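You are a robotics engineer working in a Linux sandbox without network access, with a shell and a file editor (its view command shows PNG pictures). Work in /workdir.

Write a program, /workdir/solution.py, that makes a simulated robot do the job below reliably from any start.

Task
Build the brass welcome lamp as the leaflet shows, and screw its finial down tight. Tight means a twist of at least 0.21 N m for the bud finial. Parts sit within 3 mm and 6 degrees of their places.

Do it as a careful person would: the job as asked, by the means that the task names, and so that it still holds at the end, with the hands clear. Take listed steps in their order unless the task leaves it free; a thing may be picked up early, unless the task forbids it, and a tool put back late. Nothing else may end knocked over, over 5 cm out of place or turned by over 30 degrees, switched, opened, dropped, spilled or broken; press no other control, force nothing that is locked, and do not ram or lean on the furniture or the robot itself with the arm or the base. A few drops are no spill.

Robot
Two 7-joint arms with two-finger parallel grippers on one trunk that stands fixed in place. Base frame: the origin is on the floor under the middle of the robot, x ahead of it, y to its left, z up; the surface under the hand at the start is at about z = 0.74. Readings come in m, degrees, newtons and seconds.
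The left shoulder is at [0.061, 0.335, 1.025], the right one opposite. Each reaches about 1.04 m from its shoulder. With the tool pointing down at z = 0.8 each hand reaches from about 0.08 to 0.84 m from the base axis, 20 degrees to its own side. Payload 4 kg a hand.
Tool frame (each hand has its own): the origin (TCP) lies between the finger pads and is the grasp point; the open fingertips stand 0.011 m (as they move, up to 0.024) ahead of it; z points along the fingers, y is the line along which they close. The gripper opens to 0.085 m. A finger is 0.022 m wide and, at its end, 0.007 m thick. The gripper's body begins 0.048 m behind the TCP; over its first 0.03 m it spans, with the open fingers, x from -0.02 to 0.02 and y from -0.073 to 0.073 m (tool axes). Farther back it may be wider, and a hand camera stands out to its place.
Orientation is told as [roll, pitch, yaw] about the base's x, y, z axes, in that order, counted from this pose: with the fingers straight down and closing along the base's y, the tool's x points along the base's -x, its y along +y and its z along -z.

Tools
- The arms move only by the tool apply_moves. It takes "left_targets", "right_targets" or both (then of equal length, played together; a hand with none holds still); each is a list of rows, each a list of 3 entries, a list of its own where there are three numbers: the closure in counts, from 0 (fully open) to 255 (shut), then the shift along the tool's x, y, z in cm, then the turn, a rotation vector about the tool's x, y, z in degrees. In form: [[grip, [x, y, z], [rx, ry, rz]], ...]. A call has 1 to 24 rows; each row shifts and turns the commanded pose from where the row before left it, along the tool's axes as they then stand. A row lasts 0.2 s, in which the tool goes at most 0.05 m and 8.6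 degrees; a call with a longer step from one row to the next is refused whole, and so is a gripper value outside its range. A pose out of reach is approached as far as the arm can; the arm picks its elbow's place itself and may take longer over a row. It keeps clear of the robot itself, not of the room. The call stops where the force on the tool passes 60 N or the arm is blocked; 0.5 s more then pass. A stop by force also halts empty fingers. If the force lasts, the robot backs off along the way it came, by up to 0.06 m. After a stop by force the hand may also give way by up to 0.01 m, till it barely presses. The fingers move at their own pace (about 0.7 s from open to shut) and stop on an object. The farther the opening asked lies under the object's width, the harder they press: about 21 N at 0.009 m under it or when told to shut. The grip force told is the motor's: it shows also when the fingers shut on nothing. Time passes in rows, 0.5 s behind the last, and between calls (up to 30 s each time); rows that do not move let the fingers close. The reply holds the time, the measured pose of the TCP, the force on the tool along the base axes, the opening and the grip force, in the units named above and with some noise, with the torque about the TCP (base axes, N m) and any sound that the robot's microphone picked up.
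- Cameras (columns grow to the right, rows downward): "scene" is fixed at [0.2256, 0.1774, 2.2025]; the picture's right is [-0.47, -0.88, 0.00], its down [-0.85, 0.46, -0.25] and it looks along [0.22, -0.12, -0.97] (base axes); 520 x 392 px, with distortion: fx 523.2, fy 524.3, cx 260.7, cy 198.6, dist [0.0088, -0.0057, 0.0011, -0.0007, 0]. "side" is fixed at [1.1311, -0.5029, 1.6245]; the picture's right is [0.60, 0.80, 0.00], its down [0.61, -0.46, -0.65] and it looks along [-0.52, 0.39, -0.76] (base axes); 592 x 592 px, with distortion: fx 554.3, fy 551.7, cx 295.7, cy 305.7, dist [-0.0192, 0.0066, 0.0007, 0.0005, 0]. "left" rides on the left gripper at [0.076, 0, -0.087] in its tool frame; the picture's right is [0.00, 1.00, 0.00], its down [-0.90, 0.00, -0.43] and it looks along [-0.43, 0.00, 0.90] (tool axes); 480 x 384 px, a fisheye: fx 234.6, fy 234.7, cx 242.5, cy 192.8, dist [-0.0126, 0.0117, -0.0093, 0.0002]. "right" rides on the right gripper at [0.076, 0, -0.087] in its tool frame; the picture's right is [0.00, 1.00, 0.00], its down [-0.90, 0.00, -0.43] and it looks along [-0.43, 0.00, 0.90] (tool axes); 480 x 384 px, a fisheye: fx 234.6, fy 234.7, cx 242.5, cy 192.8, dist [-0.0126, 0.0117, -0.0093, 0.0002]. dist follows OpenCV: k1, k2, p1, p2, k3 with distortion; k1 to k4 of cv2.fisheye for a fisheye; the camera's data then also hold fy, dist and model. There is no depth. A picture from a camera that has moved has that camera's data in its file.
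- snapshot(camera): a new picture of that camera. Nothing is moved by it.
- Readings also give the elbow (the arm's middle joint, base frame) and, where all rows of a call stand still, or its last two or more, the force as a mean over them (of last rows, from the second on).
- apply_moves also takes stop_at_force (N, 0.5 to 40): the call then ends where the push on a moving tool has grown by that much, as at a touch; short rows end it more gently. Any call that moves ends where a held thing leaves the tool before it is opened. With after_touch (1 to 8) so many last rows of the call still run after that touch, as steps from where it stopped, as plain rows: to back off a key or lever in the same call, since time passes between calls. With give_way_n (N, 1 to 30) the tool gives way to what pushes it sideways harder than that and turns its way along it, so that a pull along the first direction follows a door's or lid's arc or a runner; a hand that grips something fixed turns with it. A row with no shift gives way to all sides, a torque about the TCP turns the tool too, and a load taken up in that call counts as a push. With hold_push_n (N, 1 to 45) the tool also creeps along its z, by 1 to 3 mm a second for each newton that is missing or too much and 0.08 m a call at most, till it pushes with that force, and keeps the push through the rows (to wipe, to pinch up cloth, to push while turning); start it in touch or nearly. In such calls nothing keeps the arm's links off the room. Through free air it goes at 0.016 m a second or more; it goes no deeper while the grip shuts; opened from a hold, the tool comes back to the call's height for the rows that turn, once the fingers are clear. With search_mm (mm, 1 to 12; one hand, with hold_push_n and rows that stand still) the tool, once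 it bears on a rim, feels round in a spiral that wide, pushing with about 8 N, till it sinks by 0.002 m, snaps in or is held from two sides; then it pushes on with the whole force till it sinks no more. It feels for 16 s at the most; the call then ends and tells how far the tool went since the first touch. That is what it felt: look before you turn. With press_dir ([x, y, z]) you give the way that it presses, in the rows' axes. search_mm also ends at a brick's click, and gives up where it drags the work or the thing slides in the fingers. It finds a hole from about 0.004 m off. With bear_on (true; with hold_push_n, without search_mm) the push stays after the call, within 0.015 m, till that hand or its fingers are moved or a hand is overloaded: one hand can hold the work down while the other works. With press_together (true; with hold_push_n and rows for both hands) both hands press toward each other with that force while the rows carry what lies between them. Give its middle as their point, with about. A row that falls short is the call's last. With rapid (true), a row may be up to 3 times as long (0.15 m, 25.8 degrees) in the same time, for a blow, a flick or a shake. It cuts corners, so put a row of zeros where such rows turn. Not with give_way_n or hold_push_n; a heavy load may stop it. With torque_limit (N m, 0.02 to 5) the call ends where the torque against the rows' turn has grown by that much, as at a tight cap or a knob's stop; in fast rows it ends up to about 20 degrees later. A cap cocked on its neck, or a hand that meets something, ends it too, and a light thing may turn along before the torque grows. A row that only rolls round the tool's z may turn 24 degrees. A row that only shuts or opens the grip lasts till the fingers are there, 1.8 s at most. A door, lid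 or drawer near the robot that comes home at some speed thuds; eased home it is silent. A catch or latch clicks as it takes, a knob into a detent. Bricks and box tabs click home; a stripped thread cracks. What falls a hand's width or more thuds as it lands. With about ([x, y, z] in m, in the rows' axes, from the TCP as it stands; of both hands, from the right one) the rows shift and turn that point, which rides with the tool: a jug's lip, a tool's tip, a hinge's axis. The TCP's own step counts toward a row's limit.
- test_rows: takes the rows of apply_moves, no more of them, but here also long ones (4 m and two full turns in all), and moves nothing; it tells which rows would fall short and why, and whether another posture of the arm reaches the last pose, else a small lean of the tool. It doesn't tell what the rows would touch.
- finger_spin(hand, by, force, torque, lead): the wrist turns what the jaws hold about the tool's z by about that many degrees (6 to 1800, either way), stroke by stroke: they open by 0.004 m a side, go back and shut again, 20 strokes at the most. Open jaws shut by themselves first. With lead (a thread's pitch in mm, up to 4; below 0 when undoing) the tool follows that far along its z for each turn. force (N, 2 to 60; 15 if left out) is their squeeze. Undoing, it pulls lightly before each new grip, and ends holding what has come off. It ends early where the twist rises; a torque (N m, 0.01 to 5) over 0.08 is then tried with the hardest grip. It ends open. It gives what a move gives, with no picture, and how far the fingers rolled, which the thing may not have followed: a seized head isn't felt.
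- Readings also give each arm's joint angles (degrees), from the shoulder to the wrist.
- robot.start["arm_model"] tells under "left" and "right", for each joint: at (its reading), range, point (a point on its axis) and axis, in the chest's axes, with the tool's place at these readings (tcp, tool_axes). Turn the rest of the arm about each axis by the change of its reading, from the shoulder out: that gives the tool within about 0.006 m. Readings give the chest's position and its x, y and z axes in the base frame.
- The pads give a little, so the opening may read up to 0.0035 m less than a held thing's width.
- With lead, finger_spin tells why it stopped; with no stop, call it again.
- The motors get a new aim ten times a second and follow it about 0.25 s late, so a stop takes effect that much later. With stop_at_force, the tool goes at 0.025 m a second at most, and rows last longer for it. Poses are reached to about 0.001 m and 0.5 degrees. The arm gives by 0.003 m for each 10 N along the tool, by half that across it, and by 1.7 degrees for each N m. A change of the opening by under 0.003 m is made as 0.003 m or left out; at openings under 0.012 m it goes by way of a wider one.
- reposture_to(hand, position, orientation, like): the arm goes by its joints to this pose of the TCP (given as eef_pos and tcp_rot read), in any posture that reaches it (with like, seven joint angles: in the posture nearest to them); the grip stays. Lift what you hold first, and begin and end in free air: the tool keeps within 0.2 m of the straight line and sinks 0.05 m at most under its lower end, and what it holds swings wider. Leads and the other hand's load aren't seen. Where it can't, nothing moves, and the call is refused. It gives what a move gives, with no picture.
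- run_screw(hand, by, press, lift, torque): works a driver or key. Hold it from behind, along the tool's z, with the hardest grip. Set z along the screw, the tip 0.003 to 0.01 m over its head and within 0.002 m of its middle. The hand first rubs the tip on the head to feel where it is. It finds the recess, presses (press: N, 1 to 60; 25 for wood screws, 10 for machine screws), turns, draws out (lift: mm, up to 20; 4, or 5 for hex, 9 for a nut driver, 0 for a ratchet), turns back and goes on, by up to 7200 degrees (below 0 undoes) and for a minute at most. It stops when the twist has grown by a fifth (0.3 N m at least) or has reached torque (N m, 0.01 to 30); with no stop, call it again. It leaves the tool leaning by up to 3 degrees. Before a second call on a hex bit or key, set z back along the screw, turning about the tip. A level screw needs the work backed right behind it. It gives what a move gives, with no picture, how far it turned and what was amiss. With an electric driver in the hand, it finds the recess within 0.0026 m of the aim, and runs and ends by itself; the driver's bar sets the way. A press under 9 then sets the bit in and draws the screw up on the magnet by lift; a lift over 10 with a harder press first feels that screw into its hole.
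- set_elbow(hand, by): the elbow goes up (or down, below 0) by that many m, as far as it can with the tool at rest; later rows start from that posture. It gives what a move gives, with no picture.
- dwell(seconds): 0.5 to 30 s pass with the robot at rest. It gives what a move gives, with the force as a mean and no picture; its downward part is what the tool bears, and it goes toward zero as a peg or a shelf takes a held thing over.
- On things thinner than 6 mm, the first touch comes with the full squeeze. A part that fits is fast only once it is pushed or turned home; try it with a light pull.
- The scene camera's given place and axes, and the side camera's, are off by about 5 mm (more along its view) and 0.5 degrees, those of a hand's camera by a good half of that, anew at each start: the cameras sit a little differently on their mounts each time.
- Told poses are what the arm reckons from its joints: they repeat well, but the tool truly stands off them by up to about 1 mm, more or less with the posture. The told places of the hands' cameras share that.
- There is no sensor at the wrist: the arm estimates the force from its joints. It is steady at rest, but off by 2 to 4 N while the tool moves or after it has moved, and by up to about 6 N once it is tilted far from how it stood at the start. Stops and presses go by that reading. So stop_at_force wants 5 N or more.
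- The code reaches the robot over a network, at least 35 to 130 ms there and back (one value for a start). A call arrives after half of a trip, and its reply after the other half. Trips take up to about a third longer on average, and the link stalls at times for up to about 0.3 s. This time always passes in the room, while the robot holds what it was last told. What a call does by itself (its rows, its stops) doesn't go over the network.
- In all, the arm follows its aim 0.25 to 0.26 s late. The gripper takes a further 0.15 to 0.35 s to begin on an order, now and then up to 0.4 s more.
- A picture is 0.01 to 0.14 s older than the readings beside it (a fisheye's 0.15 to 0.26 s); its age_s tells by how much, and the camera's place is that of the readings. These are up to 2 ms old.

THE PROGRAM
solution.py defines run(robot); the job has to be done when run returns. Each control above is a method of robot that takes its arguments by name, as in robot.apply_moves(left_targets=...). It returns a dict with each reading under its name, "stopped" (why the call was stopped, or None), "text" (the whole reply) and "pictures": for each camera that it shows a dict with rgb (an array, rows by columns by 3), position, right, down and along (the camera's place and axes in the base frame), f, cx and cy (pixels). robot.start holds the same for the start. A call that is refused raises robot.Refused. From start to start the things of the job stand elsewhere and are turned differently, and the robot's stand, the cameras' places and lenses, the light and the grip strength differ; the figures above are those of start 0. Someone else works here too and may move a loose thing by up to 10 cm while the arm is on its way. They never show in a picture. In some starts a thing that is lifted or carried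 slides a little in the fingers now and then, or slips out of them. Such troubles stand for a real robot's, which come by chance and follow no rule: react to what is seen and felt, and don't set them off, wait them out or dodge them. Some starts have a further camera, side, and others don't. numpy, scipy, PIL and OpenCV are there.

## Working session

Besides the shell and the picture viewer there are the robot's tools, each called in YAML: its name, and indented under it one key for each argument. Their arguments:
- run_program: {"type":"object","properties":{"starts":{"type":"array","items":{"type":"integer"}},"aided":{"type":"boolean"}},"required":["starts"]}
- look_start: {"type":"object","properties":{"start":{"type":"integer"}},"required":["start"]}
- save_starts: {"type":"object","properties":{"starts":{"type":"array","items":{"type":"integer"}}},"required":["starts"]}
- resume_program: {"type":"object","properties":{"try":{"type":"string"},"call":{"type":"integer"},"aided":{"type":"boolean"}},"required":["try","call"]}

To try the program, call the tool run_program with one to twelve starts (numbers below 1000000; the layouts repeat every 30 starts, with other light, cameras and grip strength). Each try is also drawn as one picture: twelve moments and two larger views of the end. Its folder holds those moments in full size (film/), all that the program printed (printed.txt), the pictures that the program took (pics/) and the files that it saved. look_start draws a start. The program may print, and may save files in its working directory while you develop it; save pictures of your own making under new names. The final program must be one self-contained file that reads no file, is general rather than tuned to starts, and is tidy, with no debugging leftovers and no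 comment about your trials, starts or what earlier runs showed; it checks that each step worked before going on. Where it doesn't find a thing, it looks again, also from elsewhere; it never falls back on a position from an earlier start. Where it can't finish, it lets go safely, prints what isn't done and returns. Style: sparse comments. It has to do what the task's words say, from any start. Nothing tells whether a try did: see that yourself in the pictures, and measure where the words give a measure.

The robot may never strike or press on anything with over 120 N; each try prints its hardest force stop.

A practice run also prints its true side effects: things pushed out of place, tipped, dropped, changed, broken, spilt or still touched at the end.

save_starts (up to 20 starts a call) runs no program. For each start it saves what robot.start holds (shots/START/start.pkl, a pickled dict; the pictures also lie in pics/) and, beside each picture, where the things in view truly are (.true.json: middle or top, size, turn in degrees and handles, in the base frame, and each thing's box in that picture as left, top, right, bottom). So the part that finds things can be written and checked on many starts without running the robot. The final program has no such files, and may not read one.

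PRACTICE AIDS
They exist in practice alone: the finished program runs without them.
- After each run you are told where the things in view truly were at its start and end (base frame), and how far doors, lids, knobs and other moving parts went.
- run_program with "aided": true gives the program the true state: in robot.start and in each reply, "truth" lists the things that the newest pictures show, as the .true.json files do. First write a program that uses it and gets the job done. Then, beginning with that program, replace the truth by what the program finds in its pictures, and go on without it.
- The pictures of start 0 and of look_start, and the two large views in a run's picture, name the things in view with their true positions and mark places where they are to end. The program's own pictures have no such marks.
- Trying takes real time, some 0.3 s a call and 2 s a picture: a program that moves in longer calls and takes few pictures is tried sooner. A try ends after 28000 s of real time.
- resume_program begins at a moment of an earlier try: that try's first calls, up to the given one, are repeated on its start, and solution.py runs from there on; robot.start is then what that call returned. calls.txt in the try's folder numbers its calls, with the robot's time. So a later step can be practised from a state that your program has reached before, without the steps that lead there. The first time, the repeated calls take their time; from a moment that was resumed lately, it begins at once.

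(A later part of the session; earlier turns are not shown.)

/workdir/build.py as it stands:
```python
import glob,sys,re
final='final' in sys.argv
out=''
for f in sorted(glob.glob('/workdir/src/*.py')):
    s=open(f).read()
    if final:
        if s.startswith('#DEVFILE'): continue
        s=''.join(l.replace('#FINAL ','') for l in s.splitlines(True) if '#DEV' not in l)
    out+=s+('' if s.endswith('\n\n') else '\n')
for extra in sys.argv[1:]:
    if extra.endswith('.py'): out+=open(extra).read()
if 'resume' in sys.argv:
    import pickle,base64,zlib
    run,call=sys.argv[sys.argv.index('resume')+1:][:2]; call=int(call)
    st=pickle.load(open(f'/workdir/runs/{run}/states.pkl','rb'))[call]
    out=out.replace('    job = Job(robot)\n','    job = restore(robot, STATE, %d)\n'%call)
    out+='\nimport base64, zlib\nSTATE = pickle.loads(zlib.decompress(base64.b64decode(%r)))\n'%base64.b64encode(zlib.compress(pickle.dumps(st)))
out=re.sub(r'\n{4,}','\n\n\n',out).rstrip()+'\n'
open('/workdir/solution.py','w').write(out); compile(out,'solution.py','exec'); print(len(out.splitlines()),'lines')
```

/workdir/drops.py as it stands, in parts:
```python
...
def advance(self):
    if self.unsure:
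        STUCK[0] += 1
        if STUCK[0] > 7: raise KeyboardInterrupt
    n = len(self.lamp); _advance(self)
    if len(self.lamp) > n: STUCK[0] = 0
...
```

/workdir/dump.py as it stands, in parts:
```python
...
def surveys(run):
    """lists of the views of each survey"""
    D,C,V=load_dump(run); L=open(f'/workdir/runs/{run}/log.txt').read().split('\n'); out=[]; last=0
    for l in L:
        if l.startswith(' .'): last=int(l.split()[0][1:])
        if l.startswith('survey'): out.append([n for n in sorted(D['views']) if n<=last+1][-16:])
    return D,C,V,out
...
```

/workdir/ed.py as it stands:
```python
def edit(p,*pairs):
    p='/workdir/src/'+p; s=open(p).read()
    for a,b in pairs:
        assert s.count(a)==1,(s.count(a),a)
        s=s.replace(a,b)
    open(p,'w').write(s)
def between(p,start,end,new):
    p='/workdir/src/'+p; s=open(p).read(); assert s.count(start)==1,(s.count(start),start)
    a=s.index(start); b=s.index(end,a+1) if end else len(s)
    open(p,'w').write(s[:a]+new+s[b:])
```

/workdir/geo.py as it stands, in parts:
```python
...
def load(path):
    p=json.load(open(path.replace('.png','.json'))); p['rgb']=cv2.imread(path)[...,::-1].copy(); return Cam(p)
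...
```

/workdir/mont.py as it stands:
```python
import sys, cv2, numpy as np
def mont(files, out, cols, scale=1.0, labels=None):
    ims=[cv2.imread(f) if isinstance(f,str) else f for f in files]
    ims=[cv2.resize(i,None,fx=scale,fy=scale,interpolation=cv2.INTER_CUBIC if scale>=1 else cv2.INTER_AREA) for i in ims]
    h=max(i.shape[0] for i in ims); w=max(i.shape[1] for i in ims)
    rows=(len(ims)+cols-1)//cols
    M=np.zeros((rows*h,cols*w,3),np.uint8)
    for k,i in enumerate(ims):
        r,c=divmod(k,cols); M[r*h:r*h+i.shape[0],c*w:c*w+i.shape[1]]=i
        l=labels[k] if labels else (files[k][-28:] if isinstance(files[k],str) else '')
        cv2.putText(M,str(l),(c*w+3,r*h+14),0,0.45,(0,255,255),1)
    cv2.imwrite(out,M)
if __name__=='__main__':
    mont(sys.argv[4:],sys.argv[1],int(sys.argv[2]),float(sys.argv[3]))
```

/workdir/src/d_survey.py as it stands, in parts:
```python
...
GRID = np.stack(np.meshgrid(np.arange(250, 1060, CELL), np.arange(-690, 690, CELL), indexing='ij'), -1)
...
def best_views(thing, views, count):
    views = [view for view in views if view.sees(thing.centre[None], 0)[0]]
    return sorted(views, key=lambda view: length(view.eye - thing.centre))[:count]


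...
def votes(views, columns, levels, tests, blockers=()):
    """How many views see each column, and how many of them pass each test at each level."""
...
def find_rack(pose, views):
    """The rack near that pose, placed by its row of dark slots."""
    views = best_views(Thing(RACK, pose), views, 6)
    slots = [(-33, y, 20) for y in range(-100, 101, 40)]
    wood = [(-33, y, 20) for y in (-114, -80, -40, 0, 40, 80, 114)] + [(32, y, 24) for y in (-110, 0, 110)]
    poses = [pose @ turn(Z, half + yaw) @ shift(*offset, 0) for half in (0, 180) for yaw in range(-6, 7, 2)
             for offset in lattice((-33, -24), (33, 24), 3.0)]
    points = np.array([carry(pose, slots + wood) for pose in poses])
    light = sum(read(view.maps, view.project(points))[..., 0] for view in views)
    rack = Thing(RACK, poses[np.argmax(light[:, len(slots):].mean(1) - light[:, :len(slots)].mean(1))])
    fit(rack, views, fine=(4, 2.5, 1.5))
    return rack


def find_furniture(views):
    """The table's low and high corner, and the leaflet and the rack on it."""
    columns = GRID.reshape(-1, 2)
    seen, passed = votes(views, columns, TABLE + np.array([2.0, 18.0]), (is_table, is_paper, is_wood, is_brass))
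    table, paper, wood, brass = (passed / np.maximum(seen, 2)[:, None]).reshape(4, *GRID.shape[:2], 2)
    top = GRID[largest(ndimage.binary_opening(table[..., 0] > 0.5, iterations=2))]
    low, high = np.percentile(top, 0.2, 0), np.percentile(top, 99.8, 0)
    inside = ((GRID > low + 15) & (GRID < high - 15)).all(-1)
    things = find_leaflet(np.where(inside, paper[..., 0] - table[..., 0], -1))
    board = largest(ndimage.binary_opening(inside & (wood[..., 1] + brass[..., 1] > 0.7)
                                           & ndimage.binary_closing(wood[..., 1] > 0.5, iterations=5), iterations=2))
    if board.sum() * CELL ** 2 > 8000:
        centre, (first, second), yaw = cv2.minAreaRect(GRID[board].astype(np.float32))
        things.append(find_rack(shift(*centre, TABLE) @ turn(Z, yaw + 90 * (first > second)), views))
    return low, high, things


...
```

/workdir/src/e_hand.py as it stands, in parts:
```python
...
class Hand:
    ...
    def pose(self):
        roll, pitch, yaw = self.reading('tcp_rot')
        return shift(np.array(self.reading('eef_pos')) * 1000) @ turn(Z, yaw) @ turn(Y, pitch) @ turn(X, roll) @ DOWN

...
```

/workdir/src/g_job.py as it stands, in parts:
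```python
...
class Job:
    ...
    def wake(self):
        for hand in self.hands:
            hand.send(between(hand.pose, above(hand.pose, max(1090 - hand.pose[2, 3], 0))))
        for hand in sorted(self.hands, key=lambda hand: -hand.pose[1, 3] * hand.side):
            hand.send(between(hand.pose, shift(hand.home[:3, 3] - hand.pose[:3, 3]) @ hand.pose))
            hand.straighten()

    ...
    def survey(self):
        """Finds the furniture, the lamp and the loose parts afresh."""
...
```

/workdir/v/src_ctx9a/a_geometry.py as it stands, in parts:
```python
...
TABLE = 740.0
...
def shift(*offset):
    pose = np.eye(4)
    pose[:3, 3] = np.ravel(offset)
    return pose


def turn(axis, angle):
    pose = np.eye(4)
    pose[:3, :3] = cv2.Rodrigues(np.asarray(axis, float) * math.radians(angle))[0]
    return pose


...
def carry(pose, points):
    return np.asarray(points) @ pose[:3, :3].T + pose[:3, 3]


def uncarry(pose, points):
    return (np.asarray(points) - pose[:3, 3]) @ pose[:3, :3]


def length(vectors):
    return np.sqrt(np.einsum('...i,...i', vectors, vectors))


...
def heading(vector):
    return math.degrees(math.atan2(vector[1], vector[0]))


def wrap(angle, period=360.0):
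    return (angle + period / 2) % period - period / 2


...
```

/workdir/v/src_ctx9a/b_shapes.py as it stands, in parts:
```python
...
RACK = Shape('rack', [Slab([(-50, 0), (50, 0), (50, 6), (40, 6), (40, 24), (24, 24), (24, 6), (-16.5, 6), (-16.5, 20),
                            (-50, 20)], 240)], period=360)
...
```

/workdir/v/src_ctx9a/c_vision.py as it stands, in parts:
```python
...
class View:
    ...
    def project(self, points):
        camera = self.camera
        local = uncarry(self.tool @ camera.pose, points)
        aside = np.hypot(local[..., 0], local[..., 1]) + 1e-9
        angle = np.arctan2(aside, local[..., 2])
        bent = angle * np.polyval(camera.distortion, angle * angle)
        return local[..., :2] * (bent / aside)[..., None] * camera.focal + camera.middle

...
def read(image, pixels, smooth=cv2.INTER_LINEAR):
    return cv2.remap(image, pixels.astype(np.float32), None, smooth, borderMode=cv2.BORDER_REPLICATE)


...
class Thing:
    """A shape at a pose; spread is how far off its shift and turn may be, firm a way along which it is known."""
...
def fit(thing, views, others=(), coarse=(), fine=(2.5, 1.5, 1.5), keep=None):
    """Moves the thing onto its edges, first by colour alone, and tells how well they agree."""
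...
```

View /workdir/v/d.png

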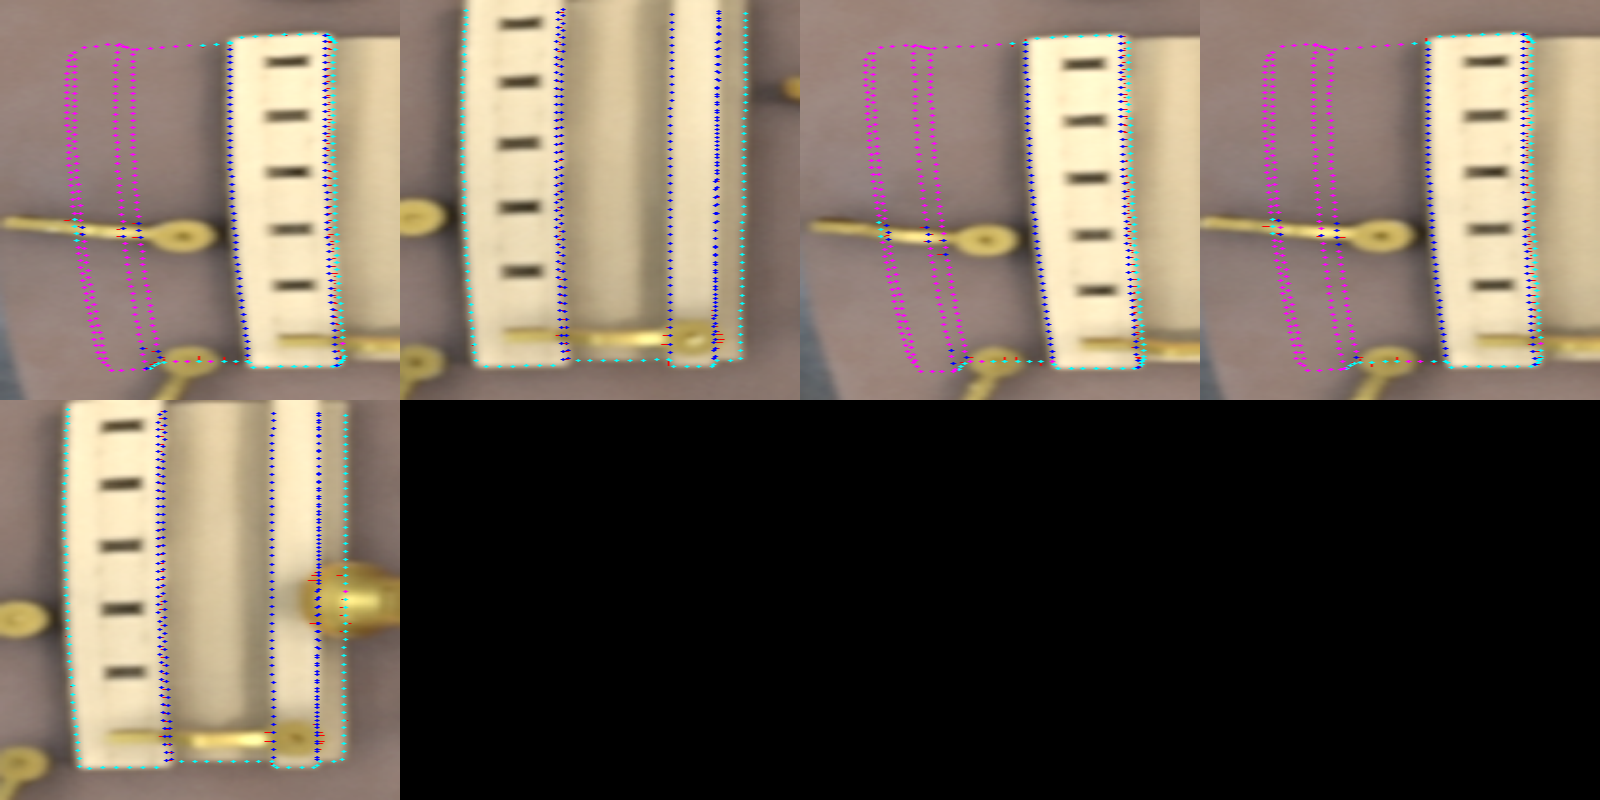

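```bash
cd /workdir; python3 - <<'EOF'
from ed import *
edit('d_survey.py',('''    rack = Thing(RACK, poses[np.argmax(light[:, len(slots):].mean(1) - light[:, :len(slots)].mean(1))])
    fit(rack, views, fine=(4, 2.5, 1.5))
    return rack
''','''    pose = poses[np.argmax(light[:, len(slots):].mean(1) - light[:, :len(slots)].mean(1))]
    racks = Thing(RACK, pose), Thing(RACK, pose @ shift(-66 * X) @ turn(Z, 180))
    return max(racks, key=lambda rack: fit(rack, views, fine=(4, 2.5, 1.5)))
'''))
EOF
cat > t53.py <<'EOF'
from dump import *
import dev, multiprocessing as mp
G=find_rack.__globals__; _fit=G['fit']; _fr=G['find_rack']; LOGS=[]
def spy(t,*a,**k):
    s=_fit(t,*a,**k); LOGS.append('%.2f'%s); return s
def spy2(pose,views):
    r=_fr(pose,views); LOGS.append('blob off %s'%uncarry(r.pose,pose[:3,3])[:2].round()); return r
G['fit']=spy; G['find_rack']=spy2
def go(run):
    D,C,V,S=surveys(run); out=[]
    for ns in S[:3]:
        LOGS.clear(); low,high,furn=find_furniture([V[n] for n in ns]); r=[f for f in furn if f.shape is RACK]
        out.append(' '.join(LOGS)+(' @%s'%r[0].pose[:2,3].round() if r else 'none'))
    return run,out
if __name__=='__main__':
    runs=[os.path.basename(r) for r in sorted(glob.glob('runs/03[2-6]_*'))]
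    for r,o in mp.Pool(2).map(go,runs): print(r,' | '.join(o))
EOF
time python3 t53.py
```

```text
032_start42 0.77 0.38 blob off [-0. -1.] @[ 490. -160.] | 0.78 0.39 blob off [-2. -1.] @[ 490. -160.] | 0.81 0.39 blob off [-0. -1.] @[ 490. -160.]
032_start45 0.80 0.42 blob off [11.  1.] @[ 480. -286.] | 0.86 0.39 blob off [-1.  0.] @[ 480. -286.]
032_start47 0.86 0.40 blob off [ 3. -1.] @[ 556. -262.] | 0.86 0.36 blob off [-3. -1.] @[ 556. -262.]
032_start49 0.87 0.46 blob off [-3. -4.] @[ 565. -313.] | 0.87 0.44 blob off [-1. -1.] @[ 565. -313.] | 0.87 0.42 blob off [-1. -1.] @[ 565. -313.]
033_start43 0.86 0.40 blob off [-0.  2.] @[ 540. -360.] | 0.86 0.38 blob off [-2.  1.] @[ 540. -360.] | 0.87 0.38 blob off [-3.  2.] @[ 540. -360.]
033_start44 0.79 0.39 blob off [-1. -7.] @[ 590. -260.] | 0.78 0.40 blob off [-2. -5.] @[ 591. -260.] | 0.80 0.36 blob off [-3.  1.] @[ 590. -260.]
033_start46 0.81 0.40 blob off [-2. -0.] @[ 490. -360.] | 0.83 0.39 blob off [-1.  0.] @[ 490. -360.]
033_start48 0.72 0.39 blob off [-1. -0.] @[ 490. -210.] | 0.70 0.37 blob off [-3.  0.] @[ 490. -210.] | 0.75 0.40 blob off [-1. -0.] @[ 490. -210.]
033_start50 0.80 0.40 blob off [ 2. -2.] @[ 440. -261.] | 0.85 0.37 blob off [ 1. -0.] @[ 440. -261.] | 0.83 0.37 blob off [1. 1.] @[ 440. -261.]
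033_start51 0.81 0.35 blob off [-3. -0.] @[ 491. -210.] | 0.81 0.35 blob off [-8.  0.] @[ 491. -210.] | 0.80 0.34 blob off [-1.  1.] @[ 491. -211.]
034_start52 0.85 0.42 blob off [-1. -1.] @[ 541. -211.] | 0.81 0.41 blob off [-1.  1.] @[ 540. -211.] | 0.83 0.41 blob off [-1. -1.] @[ 541. -211.]
034_start53 0.64 0.30 blob off [ 1. -0.] @[ 489. -210.] | 0.61 0.31 blob off [-0. -0.] @[ 489. -210.]
034_start54 0.86 0.37 blob off [-0. -0.] @[ 439. -310.] | 0.84 0.34 blob off [-0.  0.] @[ 439. -311.]
034_start55 0.82 0.38 blob off [-0.  0.] @[ 490. -210.] | 0.83 0.38 blob off [-2.  0.] @[ 490. -210.] | 0.82 0.38 blob off [-0.  0.] @[ 490. -210.]
034_start56 0.80 0.41 blob off [-3.  0.] @[ 589. -309.] | 0.81 0.36 blob off [-3.  1.] @[ 589. -310.]
034_start57 0.84 0.38 blob off [-2. -1.] @[ 527. -245.] | 0.84 0.39 blob off [-1. -2.] @[ 527. -245.] | 0.84 0.34 blob off [-1.  1.] @[ 527. -245.]
035_start58 0.83 0.45 blob off [ 0. -1.] @[ 490. -209.] | 0.83 0.45 blob off [-3. -1.] @[ 490. -209.] | 0.83 0.45 blob off [0. 1.] @[ 490. -209.]
035_start59 0.82 0.45 blob off [-3.  1.] @[ 590. -260.] | 0.82 0.45 blob off [-3.  1.] @[ 590. -260.] | 0.81 0.44 blob off [-3.  1.] @[ 590. -260.]
035_start60 0.80 0.39 blob off [-22.  -0.] @[ 540. -310.] | 0.83 0.40 blob off [-12.  -0.] @[ 540. -310.] | 0.84 0.40 blob off [-6. -1.] @[ 540. -310.]
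035_start61 0.78 0.32 blob off [11.  1.] @[ 523. -385.] | 0.77 0.31 blob off [12.  1.] @[ 523. -385.] | 0.77 0.33 blob off [11.  1.] @[ 524. -385.]
035_start62 0.82 0.40 blob off [-1.  4.] @[ 491. -310.] | 0.83 0.40 blob off [-1.  2.] @[ 491. -310.] | 0.82 0.40 blob off [-1.  2.] @[ 491. -310.]
035_start63 0.81 0.40 blob off [9. 0.] @[ 498. -249.] | 0.81 0.41 blob off [ 8. -0.] @[ 498. -249.] | 0.81 0.40 blob off [ 7. -0.] @[ 498. -249.]
036_start2 0.82 0.40 blob off [-0.  2.] @[ 490. -311.] | 0.82 0.41 blob off [ -0. -17.] @[ 490. -311.] | 0.82 0.41 blob off [-0.  2.] @[ 490. -311.]
036_start5 0.34 0.80 blob off [-42.  -0.] @[ 439. -310.] | 0.81 0.34 blob off [-3. -1.] @[ 439. -310.] | 0.34 0.82 blob off [-45.   1.] @[ 439. -310.]
real	1m33.283s
user	2m46.230s
sys	0m5.412s
```

```bash
cd /workdir; cat > t54.py <<'EOF'
from dump import *
ims=[]
for run,k in (('036_start5',0),('036_start5',1),('035_start60',0),('034_start53',0)):
    D,C,V,S=surveys(run); views=[V[n] for n in S[k]]
    columns = GRID.reshape(-1, 2)
    seen, passed = votes(views, columns, TABLE + np.array([2.0, 18.0]), (is_table, is_paper, is_wood, is_brass))
    table, paper, wood, brass = (passed / np.maximum(seen, 2)[:, None]).reshape(4, *GRID.shape[:2], 2)
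    ims.append(cv2.resize((np.dstack([brass[...,1],wood[...,1],paper[...,1]])*255).astype(np.uint8)[20:160,60:220],None,fx=2.4,fy=2.4,interpolation=0))
    r=find_furniture(views)[2][-1]; v=best_views(r,views,1)[0]
    print(run,[[round(float(c[int(p[1]),int(p[0])]),3) for c in v.colours] for p in v.project(carry(r.pose,[(-42,0,20),(0,0,6),(10,0,6),(32,0,24),(70,0,0)]))])
cv2.imwrite('v/d.png',np.hstack(ims)[...,::-1])
EOF
python3 t54.py; sed -n 76,100p src/c_vision.py
```

```text
036_start5 [[0.049, 0.126], [0.057, 0.155], [0.06, 0.156], [0.048, 0.128], [-0.001, 0.118]]
036_start5 [[0.048, 0.125], [0.056, 0.155], [0.059, 0.158], [0.05, 0.13], [-0.003, 0.119]]
035_start60 [[0.045, 0.122], [0.059, 0.172], [0.055, 0.163], [0.047, 0.129], [-0.005, 0.109]]
034_start53 [[0.053, 0.174], [0.054, 0.203], [0.057, 0.208], [0.059, 0.186], [-0.003, 0.17]]
        self.table_hue, self.saturation = 0.0, 1.0

    def balance(self, pictures):
        """Learns the hues of the table and of brass from pictures that show both."""
        hues = []
        for rgb in pictures:
            hue, red = colour_maps(rgb)
            hues.append(hue[(red > 0.03) & (rgb.mean(-1) > 50)])
        hues = np.concatenate(hues)
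        self.table_hue = np.median(hues)
        hues = hues - self.table_hue
        self.saturation = np.median(hues[hues > 0.65 * np.percentile(hues, 99.5)]) / BRASS_HUE


class View:
    """A fisheye picture with the tool's pose, the fingers and what they held when it was taken."""

    def __init__(self, rgb, camera, tool, fingers, held=None):
        self.rgb, self.camera, self.tool, self.fingers, self.held = rgb, camera, tool, fingers, held

    def colours(self):
        hue, red = colour_maps(self.rgb)
        return (hue - self.camera.table_hue) / self.camera.saturation, red / self.camera.saturation
```

View /workdir/v/d.png

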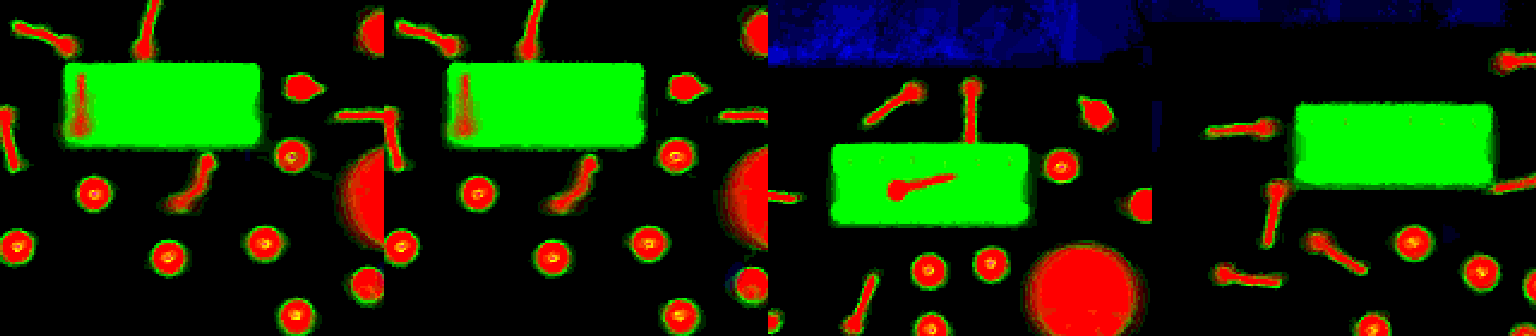

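```bash
cd /workdir; python3 - <<'EOF'
from ed import *
edit('d_survey.py',("& ndimage.binary_closing(wood[..., 1] > 0.5, iterations=5), iterations=2))","& ndimage.binary_closing(wood[..., 1] > 0.5, iterations=5), iterations=7))"))
EOF
python3 t53.py | grep -o -E '^[0-9]+_start[0-9]+|blob off \[[^]]*\]|none' | tr '\n' ' ' | sed 's/blob off//g; s/ 03/\n03/g' | awk 'NR>17'
cat > harness.py <<'EOF'

# practice only: surveys alone
def harness(job):
    job.wake()
    for k in range(1):
        try: job.survey()
        except Setback as e: print('SETBACK', e)
    T = job.robot.start.get('truth') or []
    parts = job.loose + job.lamp
    print(len(parts), 'parts; worst', [(p.shape.name, round(float(p.score), 2)) for p in sorted(job.loose, key=lambda p: p.score)[:2]], [(f.shape.name, f.pose[:2, 3].round().tolist(), round(heading(f.pose[:3, 0]))) for f in job.furniture])
    job.shortcomings = lambda: []
Job.build = harness
EOF
```

```text
035_start59  [-3.  1.]  [-3. -1.]  [-3. -1.]
035_start60  [-8. -0.]  [-6. -0.]  [-7.  1.]
035_start61  [2. 1.]  [ 2. -0.]  [2. 1.]
035_start62  [-1.  2.]  [-1.  2.]  [-1.  2.]
035_start63  [3. 0.]  [1. 0.]  [4. 0.]
036_start2  [-0.  2.]  [-0. -4.]  [-0.  2.]
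036_start5  [-5. -1.]  [-3. -1.]  [-5.  1.] 
```

```bash
cd /workdir; cat > t55.py <<'EOF'
from dev import *
for r in sorted(glob.glob('runs/0[23][0-9]_*')):
    if not os.path.exists(r+'/states.pkl') or r[5:8]<'028' or r[5:8]>'035': continue
    st=pickle.load(open(r+'/states.pkl','rb')); ks=sorted(st); out=[]
    log=open(r+'/log.txt').read()
    for a,b in zip(ks,ks[1:]):
        A,B=st[a]['things'],st[b]['things']
        if st[a]['step']!='survey' or not A['lamp'] or not B['lamp']: continue
        d=length(A['lamp'][0][1][:2,3]-B['lamp'][0][1][:2,3])
        if d>6: out.append('LAMP(%d) %.0f @%d'%(len(A['lamp']),d,a))
        for (n,p,_),(n2,q,_) in zip(A['furniture'],B['furniture']):
            if length(p[:2,3]-q[:2,3])>10: out.append('%s %.0f @%d'%(n,length(p[:2,3]-q[:2,3]),a))
        if r[5:8]<'035':
          for n,p,_ in A['loose']:
            gone=[x for x in A['loose'] if x[0]==n and min([length(x[1][:2,3]-y[1][:2,3]) for y in B['loose'] if y[0]==n],default=0)>12]
            new=[y for y in B['loose'] if y[0]==n and min(length(x[1][:2,3]-y[1][:2,3]) for x in A['loose'] if x[0]==n)>12]
            if len(gone)==1 and len(new)==1 and gone[0][1] is p: out.append('%s %.0f'%(n,length(p[:2,3]-new[0][1][:2,3]))+(' turn %.0f'%wrap(heading(p[:3,0])-heading(new[0][1][:3,0])) if n in('arm','finial') else ''))
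    if out: print(r[5:],out)
EOF
python3 t55.py
```

```text
028_start8 ['oil cup 90']
029_start11 ['hub cap 227', 'hub cap 227', 'hub cap 227']
030_start11 ['finial 372 turn 173', 'finial 372 turn -173', 'hub cap 227', 'hub cap 227']
032_start42 ['LAMP(1) 54 @107']
033_start44 ['finial 139 turn -164', 'oil cup 151']
033_start48 ['finial 63 turn -167']
033_start51 ['bell sleeve 52']
034_start52 ['oil cup 85']
034_start57 ['spool sleeve 82']
```

```bash
cd /workdir; sed -i 's/STUCK\[0\] > 7/STUCK[0] > 9/' drops.py; python3 build.py drops.py
```

```text
2232 lines
```

run_program:
  starts: [100,101,102,103,104,105]
  aided: true

```text
start 100: the program ran to its end; ended at 2845 s after 1786 calls; force stops 0; side effects: none; picture: runs/038_start100/film.png
truly, at the start (base frame, m): lamp foot middle [0.511, -0.142, 0.858], turned 94.0 degrees; bell sleeve middle [0.463, 0.16, 0.758], turned 35.0 degrees; large drip dish middle [0.727, 0.09, 0.749], turned 89.0 degrees; ball sleeve middle [0.54, 0.261, 0.76], turned -112.0 degrees; arm hub middle [0.557, 0.371, 0.752], turned -174.0 degrees; lamp arm middle [0.746, -0.089, 0.75], turned 68.0 degrees; oil cup middle [0.798, -0.194, 0.753], turned -125.0 degrees; lamp arm middle [0.649, -0.207, 0.75], turned -10.0 degrees; oil cup middle [0.505, -0.56, 0.753], turned -47.0 degrees; lamp arm middle [0.806, -0.306, 0.75], turned 54.0 degrees; oil cup middle [0.643, -0.119, 0.753], turned 119.0 degrees; lamp arm middle [0.602, -0.502, 0.75], turned -158.0 degrees; oil cup middle [0.838, -0.408, 0.753], turned 136.0 degrees; lamp arm middle [0.413, -0.124, 0.75], turned 93.0 degrees; oil cup middle [0.711, -0.493, 0.753], turned 144.0 degrees; lamp arm middle [0.433, -0.431, 0.75], turned 59.0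 degrees
truly, at the end (base frame, m): lamp foot middle [0.555, -0.062, 0.858], turned 91.0 degrees; bell sleeve middle [0.555, -0.062, 0.785], turned 36.0 degrees; large drip dish middle [0.556, -0.063, 0.812], turned 75.0 degrees; ball sleeve middle [0.556, -0.062, 0.841], turned -105.0 degrees; arm hub middle [0.555, -0.062, 0.873], turned 179.0 degrees; lamp arm middle [0.524, -0.112, 0.883], turned -121.0 degrees; oil cup middle [0.467, -0.059, 0.906], turned -156.0 degrees; lamp arm middle [0.526, -0.01, 0.883], turned 119.0 degrees; oil cup middle [0.643, -0.064, 0.906], turned -48.0 degrees; lamp arm middle [0.496, -0.06, 0.883], turned 178.0 degrees; oil cup middle [0.598, -0.139, 0.906], turned 103.0 degrees; lamp arm middle [0.584, -0.114, 0.883], turned -61.0 degrees; oil cup middle [0.509, -0.137, 0.906], turned -165.0 degrees; lamp arm middle [0.614, -0.063, 0.883], turned -1.0 degrees; oil cup middle [0.6, 0.015, 0.906], turned -172.0 degrees; lamp arm middle [0.585, -0.011, 0.883], turned 59.0 degrees
The lamp is built and its finial is tight.
drops {'large dish': 1, 'ball sleeve': 1, 'hub': 1, 'arm': 1, 'finial': 1, 'oil cup': 1}

start 101: the program ran to its end; ended at 2590 s after 1600 calls; force stops 0; side effects: wl arm1 on the floor; picture: runs/038_start101/film.png
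truly, at the start (base frame, m): lamp foot middle [0.645, 0.048, 0.858], turned 73.0 degrees; bell sleeve middle [0.459, 0.172, 0.758], turned -127.0 degrees; large drip dish middle [0.68, 0.23, 0.749], turned -90.0 degrees; ball sleeve middle [0.702, 0.343, 0.76], turned -136.0 degrees; arm hub middle [0.519, 0.456, 0.752], turned -81.0 degrees; lamp arm middle [0.541, -0.215, 0.754], turned -80.0 degrees; oil cup middle [0.488, -0.039, 0.753], turned -178.0 degrees; lamp arm middle [0.67, -0.43, 0.75], turned 75.0 degrees; oil cup middle [0.749, -0.076, 0.753], turned -142.0 degrees; lamp arm middle [0.635, -0.068, 0.75], turned -3.0 degrees; oil cup middle [0.489, -0.441, 0.753], turned -101.0 degrees; lamp arm middle [0.677, -0.158, 0.75], turned 110.0 degrees; oil cup middle [0.769, 0.071, 0.753], turned -34.0 degrees; lamp arm middle [0.447, -0.232, 0.75], turned 113.0 degrees; oil cup middle [0.77, -0.35, 0.753], turned -119.0 degrees; lamp arm middle [0.457, -0.093, 0.75], turned 170.0 degrees
truly, at the end (base frame, m): lamp foot middle [0.542, 0.051, 0.858], turned 67.0 degrees; bell sleeve middle [0.542, 0.051, 0.785], turned -109.0 degrees; large drip dish middle [0.541, 0.052, 0.812], turned -123.0 degrees; ball sleeve middle [0.542, 0.051, 0.841], turned -166.0 degrees; arm hub middle [0.542, 0.051, 0.873], turned -89.0 degrees; lamp arm middle [0.491, 0.021, 0.882], turned -149.0 degrees; oil cup middle [0.608, 0.229, 0.753], turned 32.0 degrees; lamp arm middle [0.504, -0.639, 0.008], turned 90.0 degrees; oil cup middle [0.749, -0.076, 0.753], turned -142.0 degrees; lamp arm middle [0.594, 0.022, 0.882], turned -29.0 degrees; oil cup middle [0.489, -0.441, 0.753], turned -101.0 degrees; lamp arm middle [0.593, 0.082, 0.882], turned 31.0 degrees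; oil cup middle [0.769, 0.071, 0.753], turned -34.0 degrees; lamp arm middle [0.541, 0.111, 0.882], turned 91.0 degrees; oil cup middle [0.77, -0.35, 0.753], turned -119.0 degrees; lamp arm middle [0.49, 0.08, 0.882], turned 151.0 degrees
stuck
drops {'finial': 1, 'large dish': 1, 'hub': 1, 'arm': 1}

start 102: the program ran to its end; ended at 2943 s after 1768 calls; force stops 0; side effects: wl arm1 on the floor; wl arm3 on the floor; wl arm4 on the floor; wl arm4 was dropped, not set down; wl arm1 was dropped, not set down; wl arm2 was dropped, not set down; picture: runs/038_start102/film.png
truly, at the start (base frame, m): lamp foot middle [0.563, 0.135, 0.858], turned -88.0 degrees; bell sleeve middle [0.686, 0.162, 0.758], turned 32.0 degrees; large drip dish middle [0.667, 0.337, 0.749], turned 0.0 degrees; ball sleeve middle [0.812, 0.448, 0.76], turned -64.0 degrees; arm hub middle [0.596, 0.525, 0.752], turned 46.0 degrees; lamp arm middle [0.407, 0.108, 0.75], turned 135.0 degrees; oil cup middle [0.385, -0.07, 0.753], turned 52.0 degrees; lamp arm middle [0.386, -0.241, 0.75], turned -5.0 degrees; oil cup middle [0.707, -0.01, 0.753], turned 175.0 degrees; lamp arm middle [0.493, -0.14, 0.765], turned 0.0 degrees; oil cup middle [0.704, -0.187, 0.753], turned -19.0 degrees; lamp arm middle [0.491, -0.242, 0.754], turned -74.0 degrees; oil cup middle [0.629, -0.193, 0.753], turned -165.0 degrees; lamp arm middle [0.602, -0.063, 0.75], turned 92.0 degrees; oil cup middle [0.722, -0.305, 0.753], turned -78.0 degrees; lamp arm middle [0.479, -0.368, 0.75], turned -56.0 degrees
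truly, at the end (base frame, m): lamp foot middle [0.521, 0.097, 0.858], turned -90.0 degrees; bell sleeve middle [0.521, 0.097, 0.785], turned 17.0 degrees; large drip dish middle [0.521, 0.098, 0.812], turned -45.0 degrees; ball sleeve middle [0.521, 0.098, 0.841], turned -80.0 degrees; arm hub middle [0.521, 0.097, 0.873], turned 16.0 degrees; lamp arm middle [0.478, 0.139, 0.882], turned 136.0 degrees; oil cup middle [0.385, -0.07, 0.753], turned 52.0 degrees; lamp arm middle [-0.313, -0.219, 0.008], turned -140.0 degrees; oil cup middle [0.707, -0.01, 0.753], turned 175.0 degrees; lamp arm middle [0.536, 0.155, 0.882], turned 75.0 degrees; oil cup middle [0.704, -0.187, 0.753], turned -19.0 degrees; lamp arm middle [0.285, -0.355, 0.008], turned -134.0 degrees; oil cup middle [0.63, -0.201, 0.753], turned -164.0 degrees; lamp arm middle [0.985, -1.209, 0.008], turned 33.0 degrees; oil cup middle [0.722, -0.305, 0.753], turned -78.0 degrees; lamp arm middle [0.563, 0.055, 0.882], turned -44.0 degrees
stuck
drops {'large dish': 2, 'arm': 4}

start 103: the program ran to its end; ended at 3076 s after 1856 calls; force stops 0; side effects: none; picture: runs/038_start103/film.png
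truly, at the start (base frame, m): lamp foot middle [0.642, -0.077, 0.858], turned -90.0 degrees; bell sleeve middle [0.759, -0.076, 0.758], turned -74.0 degrees; large drip dish middle [0.692, 0.121, 0.749], turned 26.0 degrees; ball sleeve middle [0.598, 0.269, 0.76], turned -107.0 degrees; arm hub middle [0.522, 0.357, 0.752], turned 93.0 degrees; lamp arm middle [0.445, -0.08, 0.75], turned 136.0 degrees; oil cup middle [0.626, -0.196, 0.753], turned -34.0 degrees; lamp arm middle [0.44, 0.037, 0.75], turned -164.0 degrees; oil cup middle [0.548, -0.185, 0.753], turned 179.0 degrees; lamp arm middle [0.441, -0.489, 0.75], turned 126.0 degrees; oil cup middle [0.648, -0.275, 0.753], turned -63.0 degrees; lamp arm middle [0.753, -0.239, 0.75], turned 35.0 degrees; oil cup middle [0.753, -0.4, 0.753], turned 90.0 degrees; lamp arm middle [0.87, -0.385, 0.75], turned -44.0 degrees; oil cup middle [0.759, -0.148, 0.753], turned 113.0 degrees; lamp arm middle [0.582, -0.592, 0.75], turned -162.0 degrees
truly, at the end (base frame, m): lamp foot middle [0.583, -0.012, 0.858], turned -83.0 degrees; bell sleeve middle [0.583, -0.012, 0.785], turned -33.0 degrees; large drip dish middle [0.583, -0.013, 0.812], turned 8.0 degrees; ball sleeve middle [0.583, -0.013, 0.841], turned -107.0 degrees; arm hub middle [0.583, -0.012, 0.873], turned 90.0 degrees; lamp arm middle [0.635, 0.017, 0.882], turned 30.0 degrees; oil cup middle [0.626, -0.196, 0.753], turned -34.0 degrees; lamp arm middle [0.532, 0.018, 0.882], turned 150.0 degrees; oil cup middle [0.548, -0.185, 0.753], turned 179.0 degrees; lamp arm middle [0.531, -0.041, 0.882], turned -150.0 degrees; oil cup middle [0.648, -0.275, 0.753], turned -63.0 degrees; lamp arm middle [0.634, -0.042, 0.882], turned -30.0 degrees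; oil cup middle [0.753, -0.4, 0.753], turned 90.0 degrees; lamp arm middle [0.582, -0.072, 0.882], turned -90.0 degrees; oil cup middle [0.759, -0.148, 0.753], turned 113.0 degrees; lamp arm middle [0.583, 0.047, 0.882], turned 90.0 degrees
stuck
drops {'bell sleeve': 1, 'large dish': 1, 'arm': 2, 'hub cap': 1, 'finial': 1}

start 104: the program ran to its end; ended at 2142 s after 1355 calls; force stops 0; side effects: none; picture: runs/038_start104/film.png
truly, at the start (base frame, m): lamp foot middle [0.676, 0.024, 0.858], turned -92.0 degrees; bell sleeve middle [0.946, 0.356, 0.758], turned -68.0 degrees; large drip dish middle [0.785, 0.235, 0.749], turned 75.0 degrees; ball sleeve middle [0.586, 0.171, 0.76], turned -7.0 degrees; arm hub middle [0.587, 0.426, 0.752], turned 43.0 degrees; lamp arm middle [0.711, -0.084, 0.75], turned 17.0 degrees; oil cup middle [0.855, -0.142, 0.753], turned 104.0 degrees; lamp arm middle [0.679, -0.198, 0.75], turned -96.0 degrees; oil cup middle [0.533, -0.037, 0.753], turned 151.0 degrees; lamp arm middle [0.489, -0.128, 0.75], turned -136.0 degrees; oil cup middle [0.707, -0.483, 0.753], turned 88.0 degrees; lamp arm middle [0.593, -0.28, 0.765], turned 0.0 degrees; oil cup middle [0.47, 0.046, 0.753], turned -90.0 degrees; lamp arm middle [0.792, -0.237, 0.75], turned 154.0 degrees; oil cup middle [0.619, -0.097, 0.753], turned 115.0 degrees; lamp arm middle [0.567, -0.367, 0.761], turned 119.0 degrees
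truly, at the end (base frame, m): lamp foot middle [0.546, 0.066, 0.858], turned -88.0 degrees; bell sleeve middle [0.547, 0.065, 0.785], turned -142.0 degrees; large drip dish middle [0.547, 0.065, 0.812], turned 82.0 degrees; ball sleeve middle [0.546, 0.066, 0.841], turned 3.0 degrees; arm hub middle [0.547, 0.065, 0.873], turned 43.0 degrees; lamp arm middle [0.49, 0.083, 0.882], turned 163.0 degrees; oil cup middle [0.855, -0.142, 0.753], turned 104.0 degrees; lamp arm middle [0.533, 0.123, 0.882], turned 103.0 degrees; oil cup middle [0.533, -0.037, 0.753], turned 151.0 degrees; lamp arm middle [0.59, 0.105, 0.882], turned 43.0 degrees; oil cup middle [0.707, -0.483, 0.753], turned 88.0 degrees; lamp arm middle [0.56, 0.007, 0.882], turned -77.0 degrees; oil cup middle [0.615, 0.286, 0.753], turned -104.0 degrees; lamp arm middle [0.859, -0.25, 0.748], turned 97.0 degrees; oil cup middle [0.619, -0.097, 0.753], turned 115.0 degrees; lamp arm middle [0.503, 0.024, 0.882], turned -137.0 degrees
Stopped: the arm lies where neither hand can take it
Not done: arm: 1 not on the lamp; hub cap: 1 not on the lamp; spool sleeve: 1 not on the lamp; small dish: 1 not on the lamp; finial: 1 not on the lamp; oil cup: 6 not on the lamp; finial: not tight
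drops {'oil cup': 1, 'bell sleeve': 1, 'large dish': 1, 'arm': 2}

start 105: the program ran to its end; ended at 4278 s after 2729 calls; force stops 0; side effects: wl cup1 on the floor; picture: runs/038_start105/film.png
truly, at the start (base frame, m): lamp foot middle [0.603, 0.026, 0.858], turned -86.0 degrees; bell sleeve middle [0.488, 0.15, 0.758], turned -92.0 degrees; large drip dish middle [0.66, 0.212, 0.749], turned -65.0 degrees; ball sleeve middle [0.515, 0.277, 0.76], turned 73.0 degrees; arm hub middle [0.572, 0.447, 0.752], turned -24.0 degrees; lamp arm middle [0.717, -0.045, 0.75], turned 99.0 degrees; oil cup middle [0.456, -0.068, 0.753], turned -60.0 degrees; lamp arm middle [0.517, -0.172, 0.758], turned 2.0 degrees; oil cup middle [0.389, -0.351, 0.753], turned -167.0 degrees; lamp arm middle [0.391, 0.063, 0.75], turned 72.0 degrees; oil cup middle [0.728, -0.367, 0.753], turned 152.0 degrees; lamp arm middle [0.502, -0.253, 0.765], turned 83.0 degrees; oil cup middle [0.648, -0.123, 0.753], turned -64.0 degrees; lamp arm middle [0.64, -0.352, 0.75], turned -99.0 degrees; oil cup middle [0.611, -0.261, 0.753], turned -76.0 degrees; lamp arm middle [0.52, -0.368, 0.761], turned -157.0 degrees
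truly, at the end (base frame, m): lamp foot middle [0.567, 0.036, 0.858], turned -86.0 degrees; bell sleeve middle [0.567, 0.035, 0.785], turned -94.0 degrees; large drip dish middle [0.567, 0.036, 0.812], turned -98.0 degrees; ball sleeve middle [0.568, 0.035, 0.841], turned -175.0 degrees; arm hub middle [0.567, 0.035, 0.873], turned -46.0 degrees; lamp arm middle [0.609, -0.006, 0.883], turned -45.0 degrees; oil cup middle [0.653, 0.057, 0.906], turned 29.0 degrees; lamp arm middle [0.51, 0.02, 0.883], turned -166.0 degrees; oil cup middle [-0.201, -0.736, 0.013], turned 37.0 degrees; lamp arm middle [0.625, 0.05, 0.883], turned 14.0 degrees; oil cup middle [0.481, 0.014, 0.906], turned 144.0 degrees; lamp arm middle [0.526, 0.077, 0.883], turned 134.0 degrees; oil cup middle [0.63, -0.027, 0.906], turned -19.0 degrees; lamp arm middle [0.584, 0.092, 0.883], turned 74.0 degrees; oil cup middle [0.506, 0.099, 0.906], turned -88.0 degrees; lamp arm middle [0.551, -0.022, 0.883], turned -106.0 degrees
stuck
drops {'large dish': 2, 'ball sleeve': 1, 'hub': 1, 'arm': 1, 'small dish': 1, 'oil cup': 4}
```

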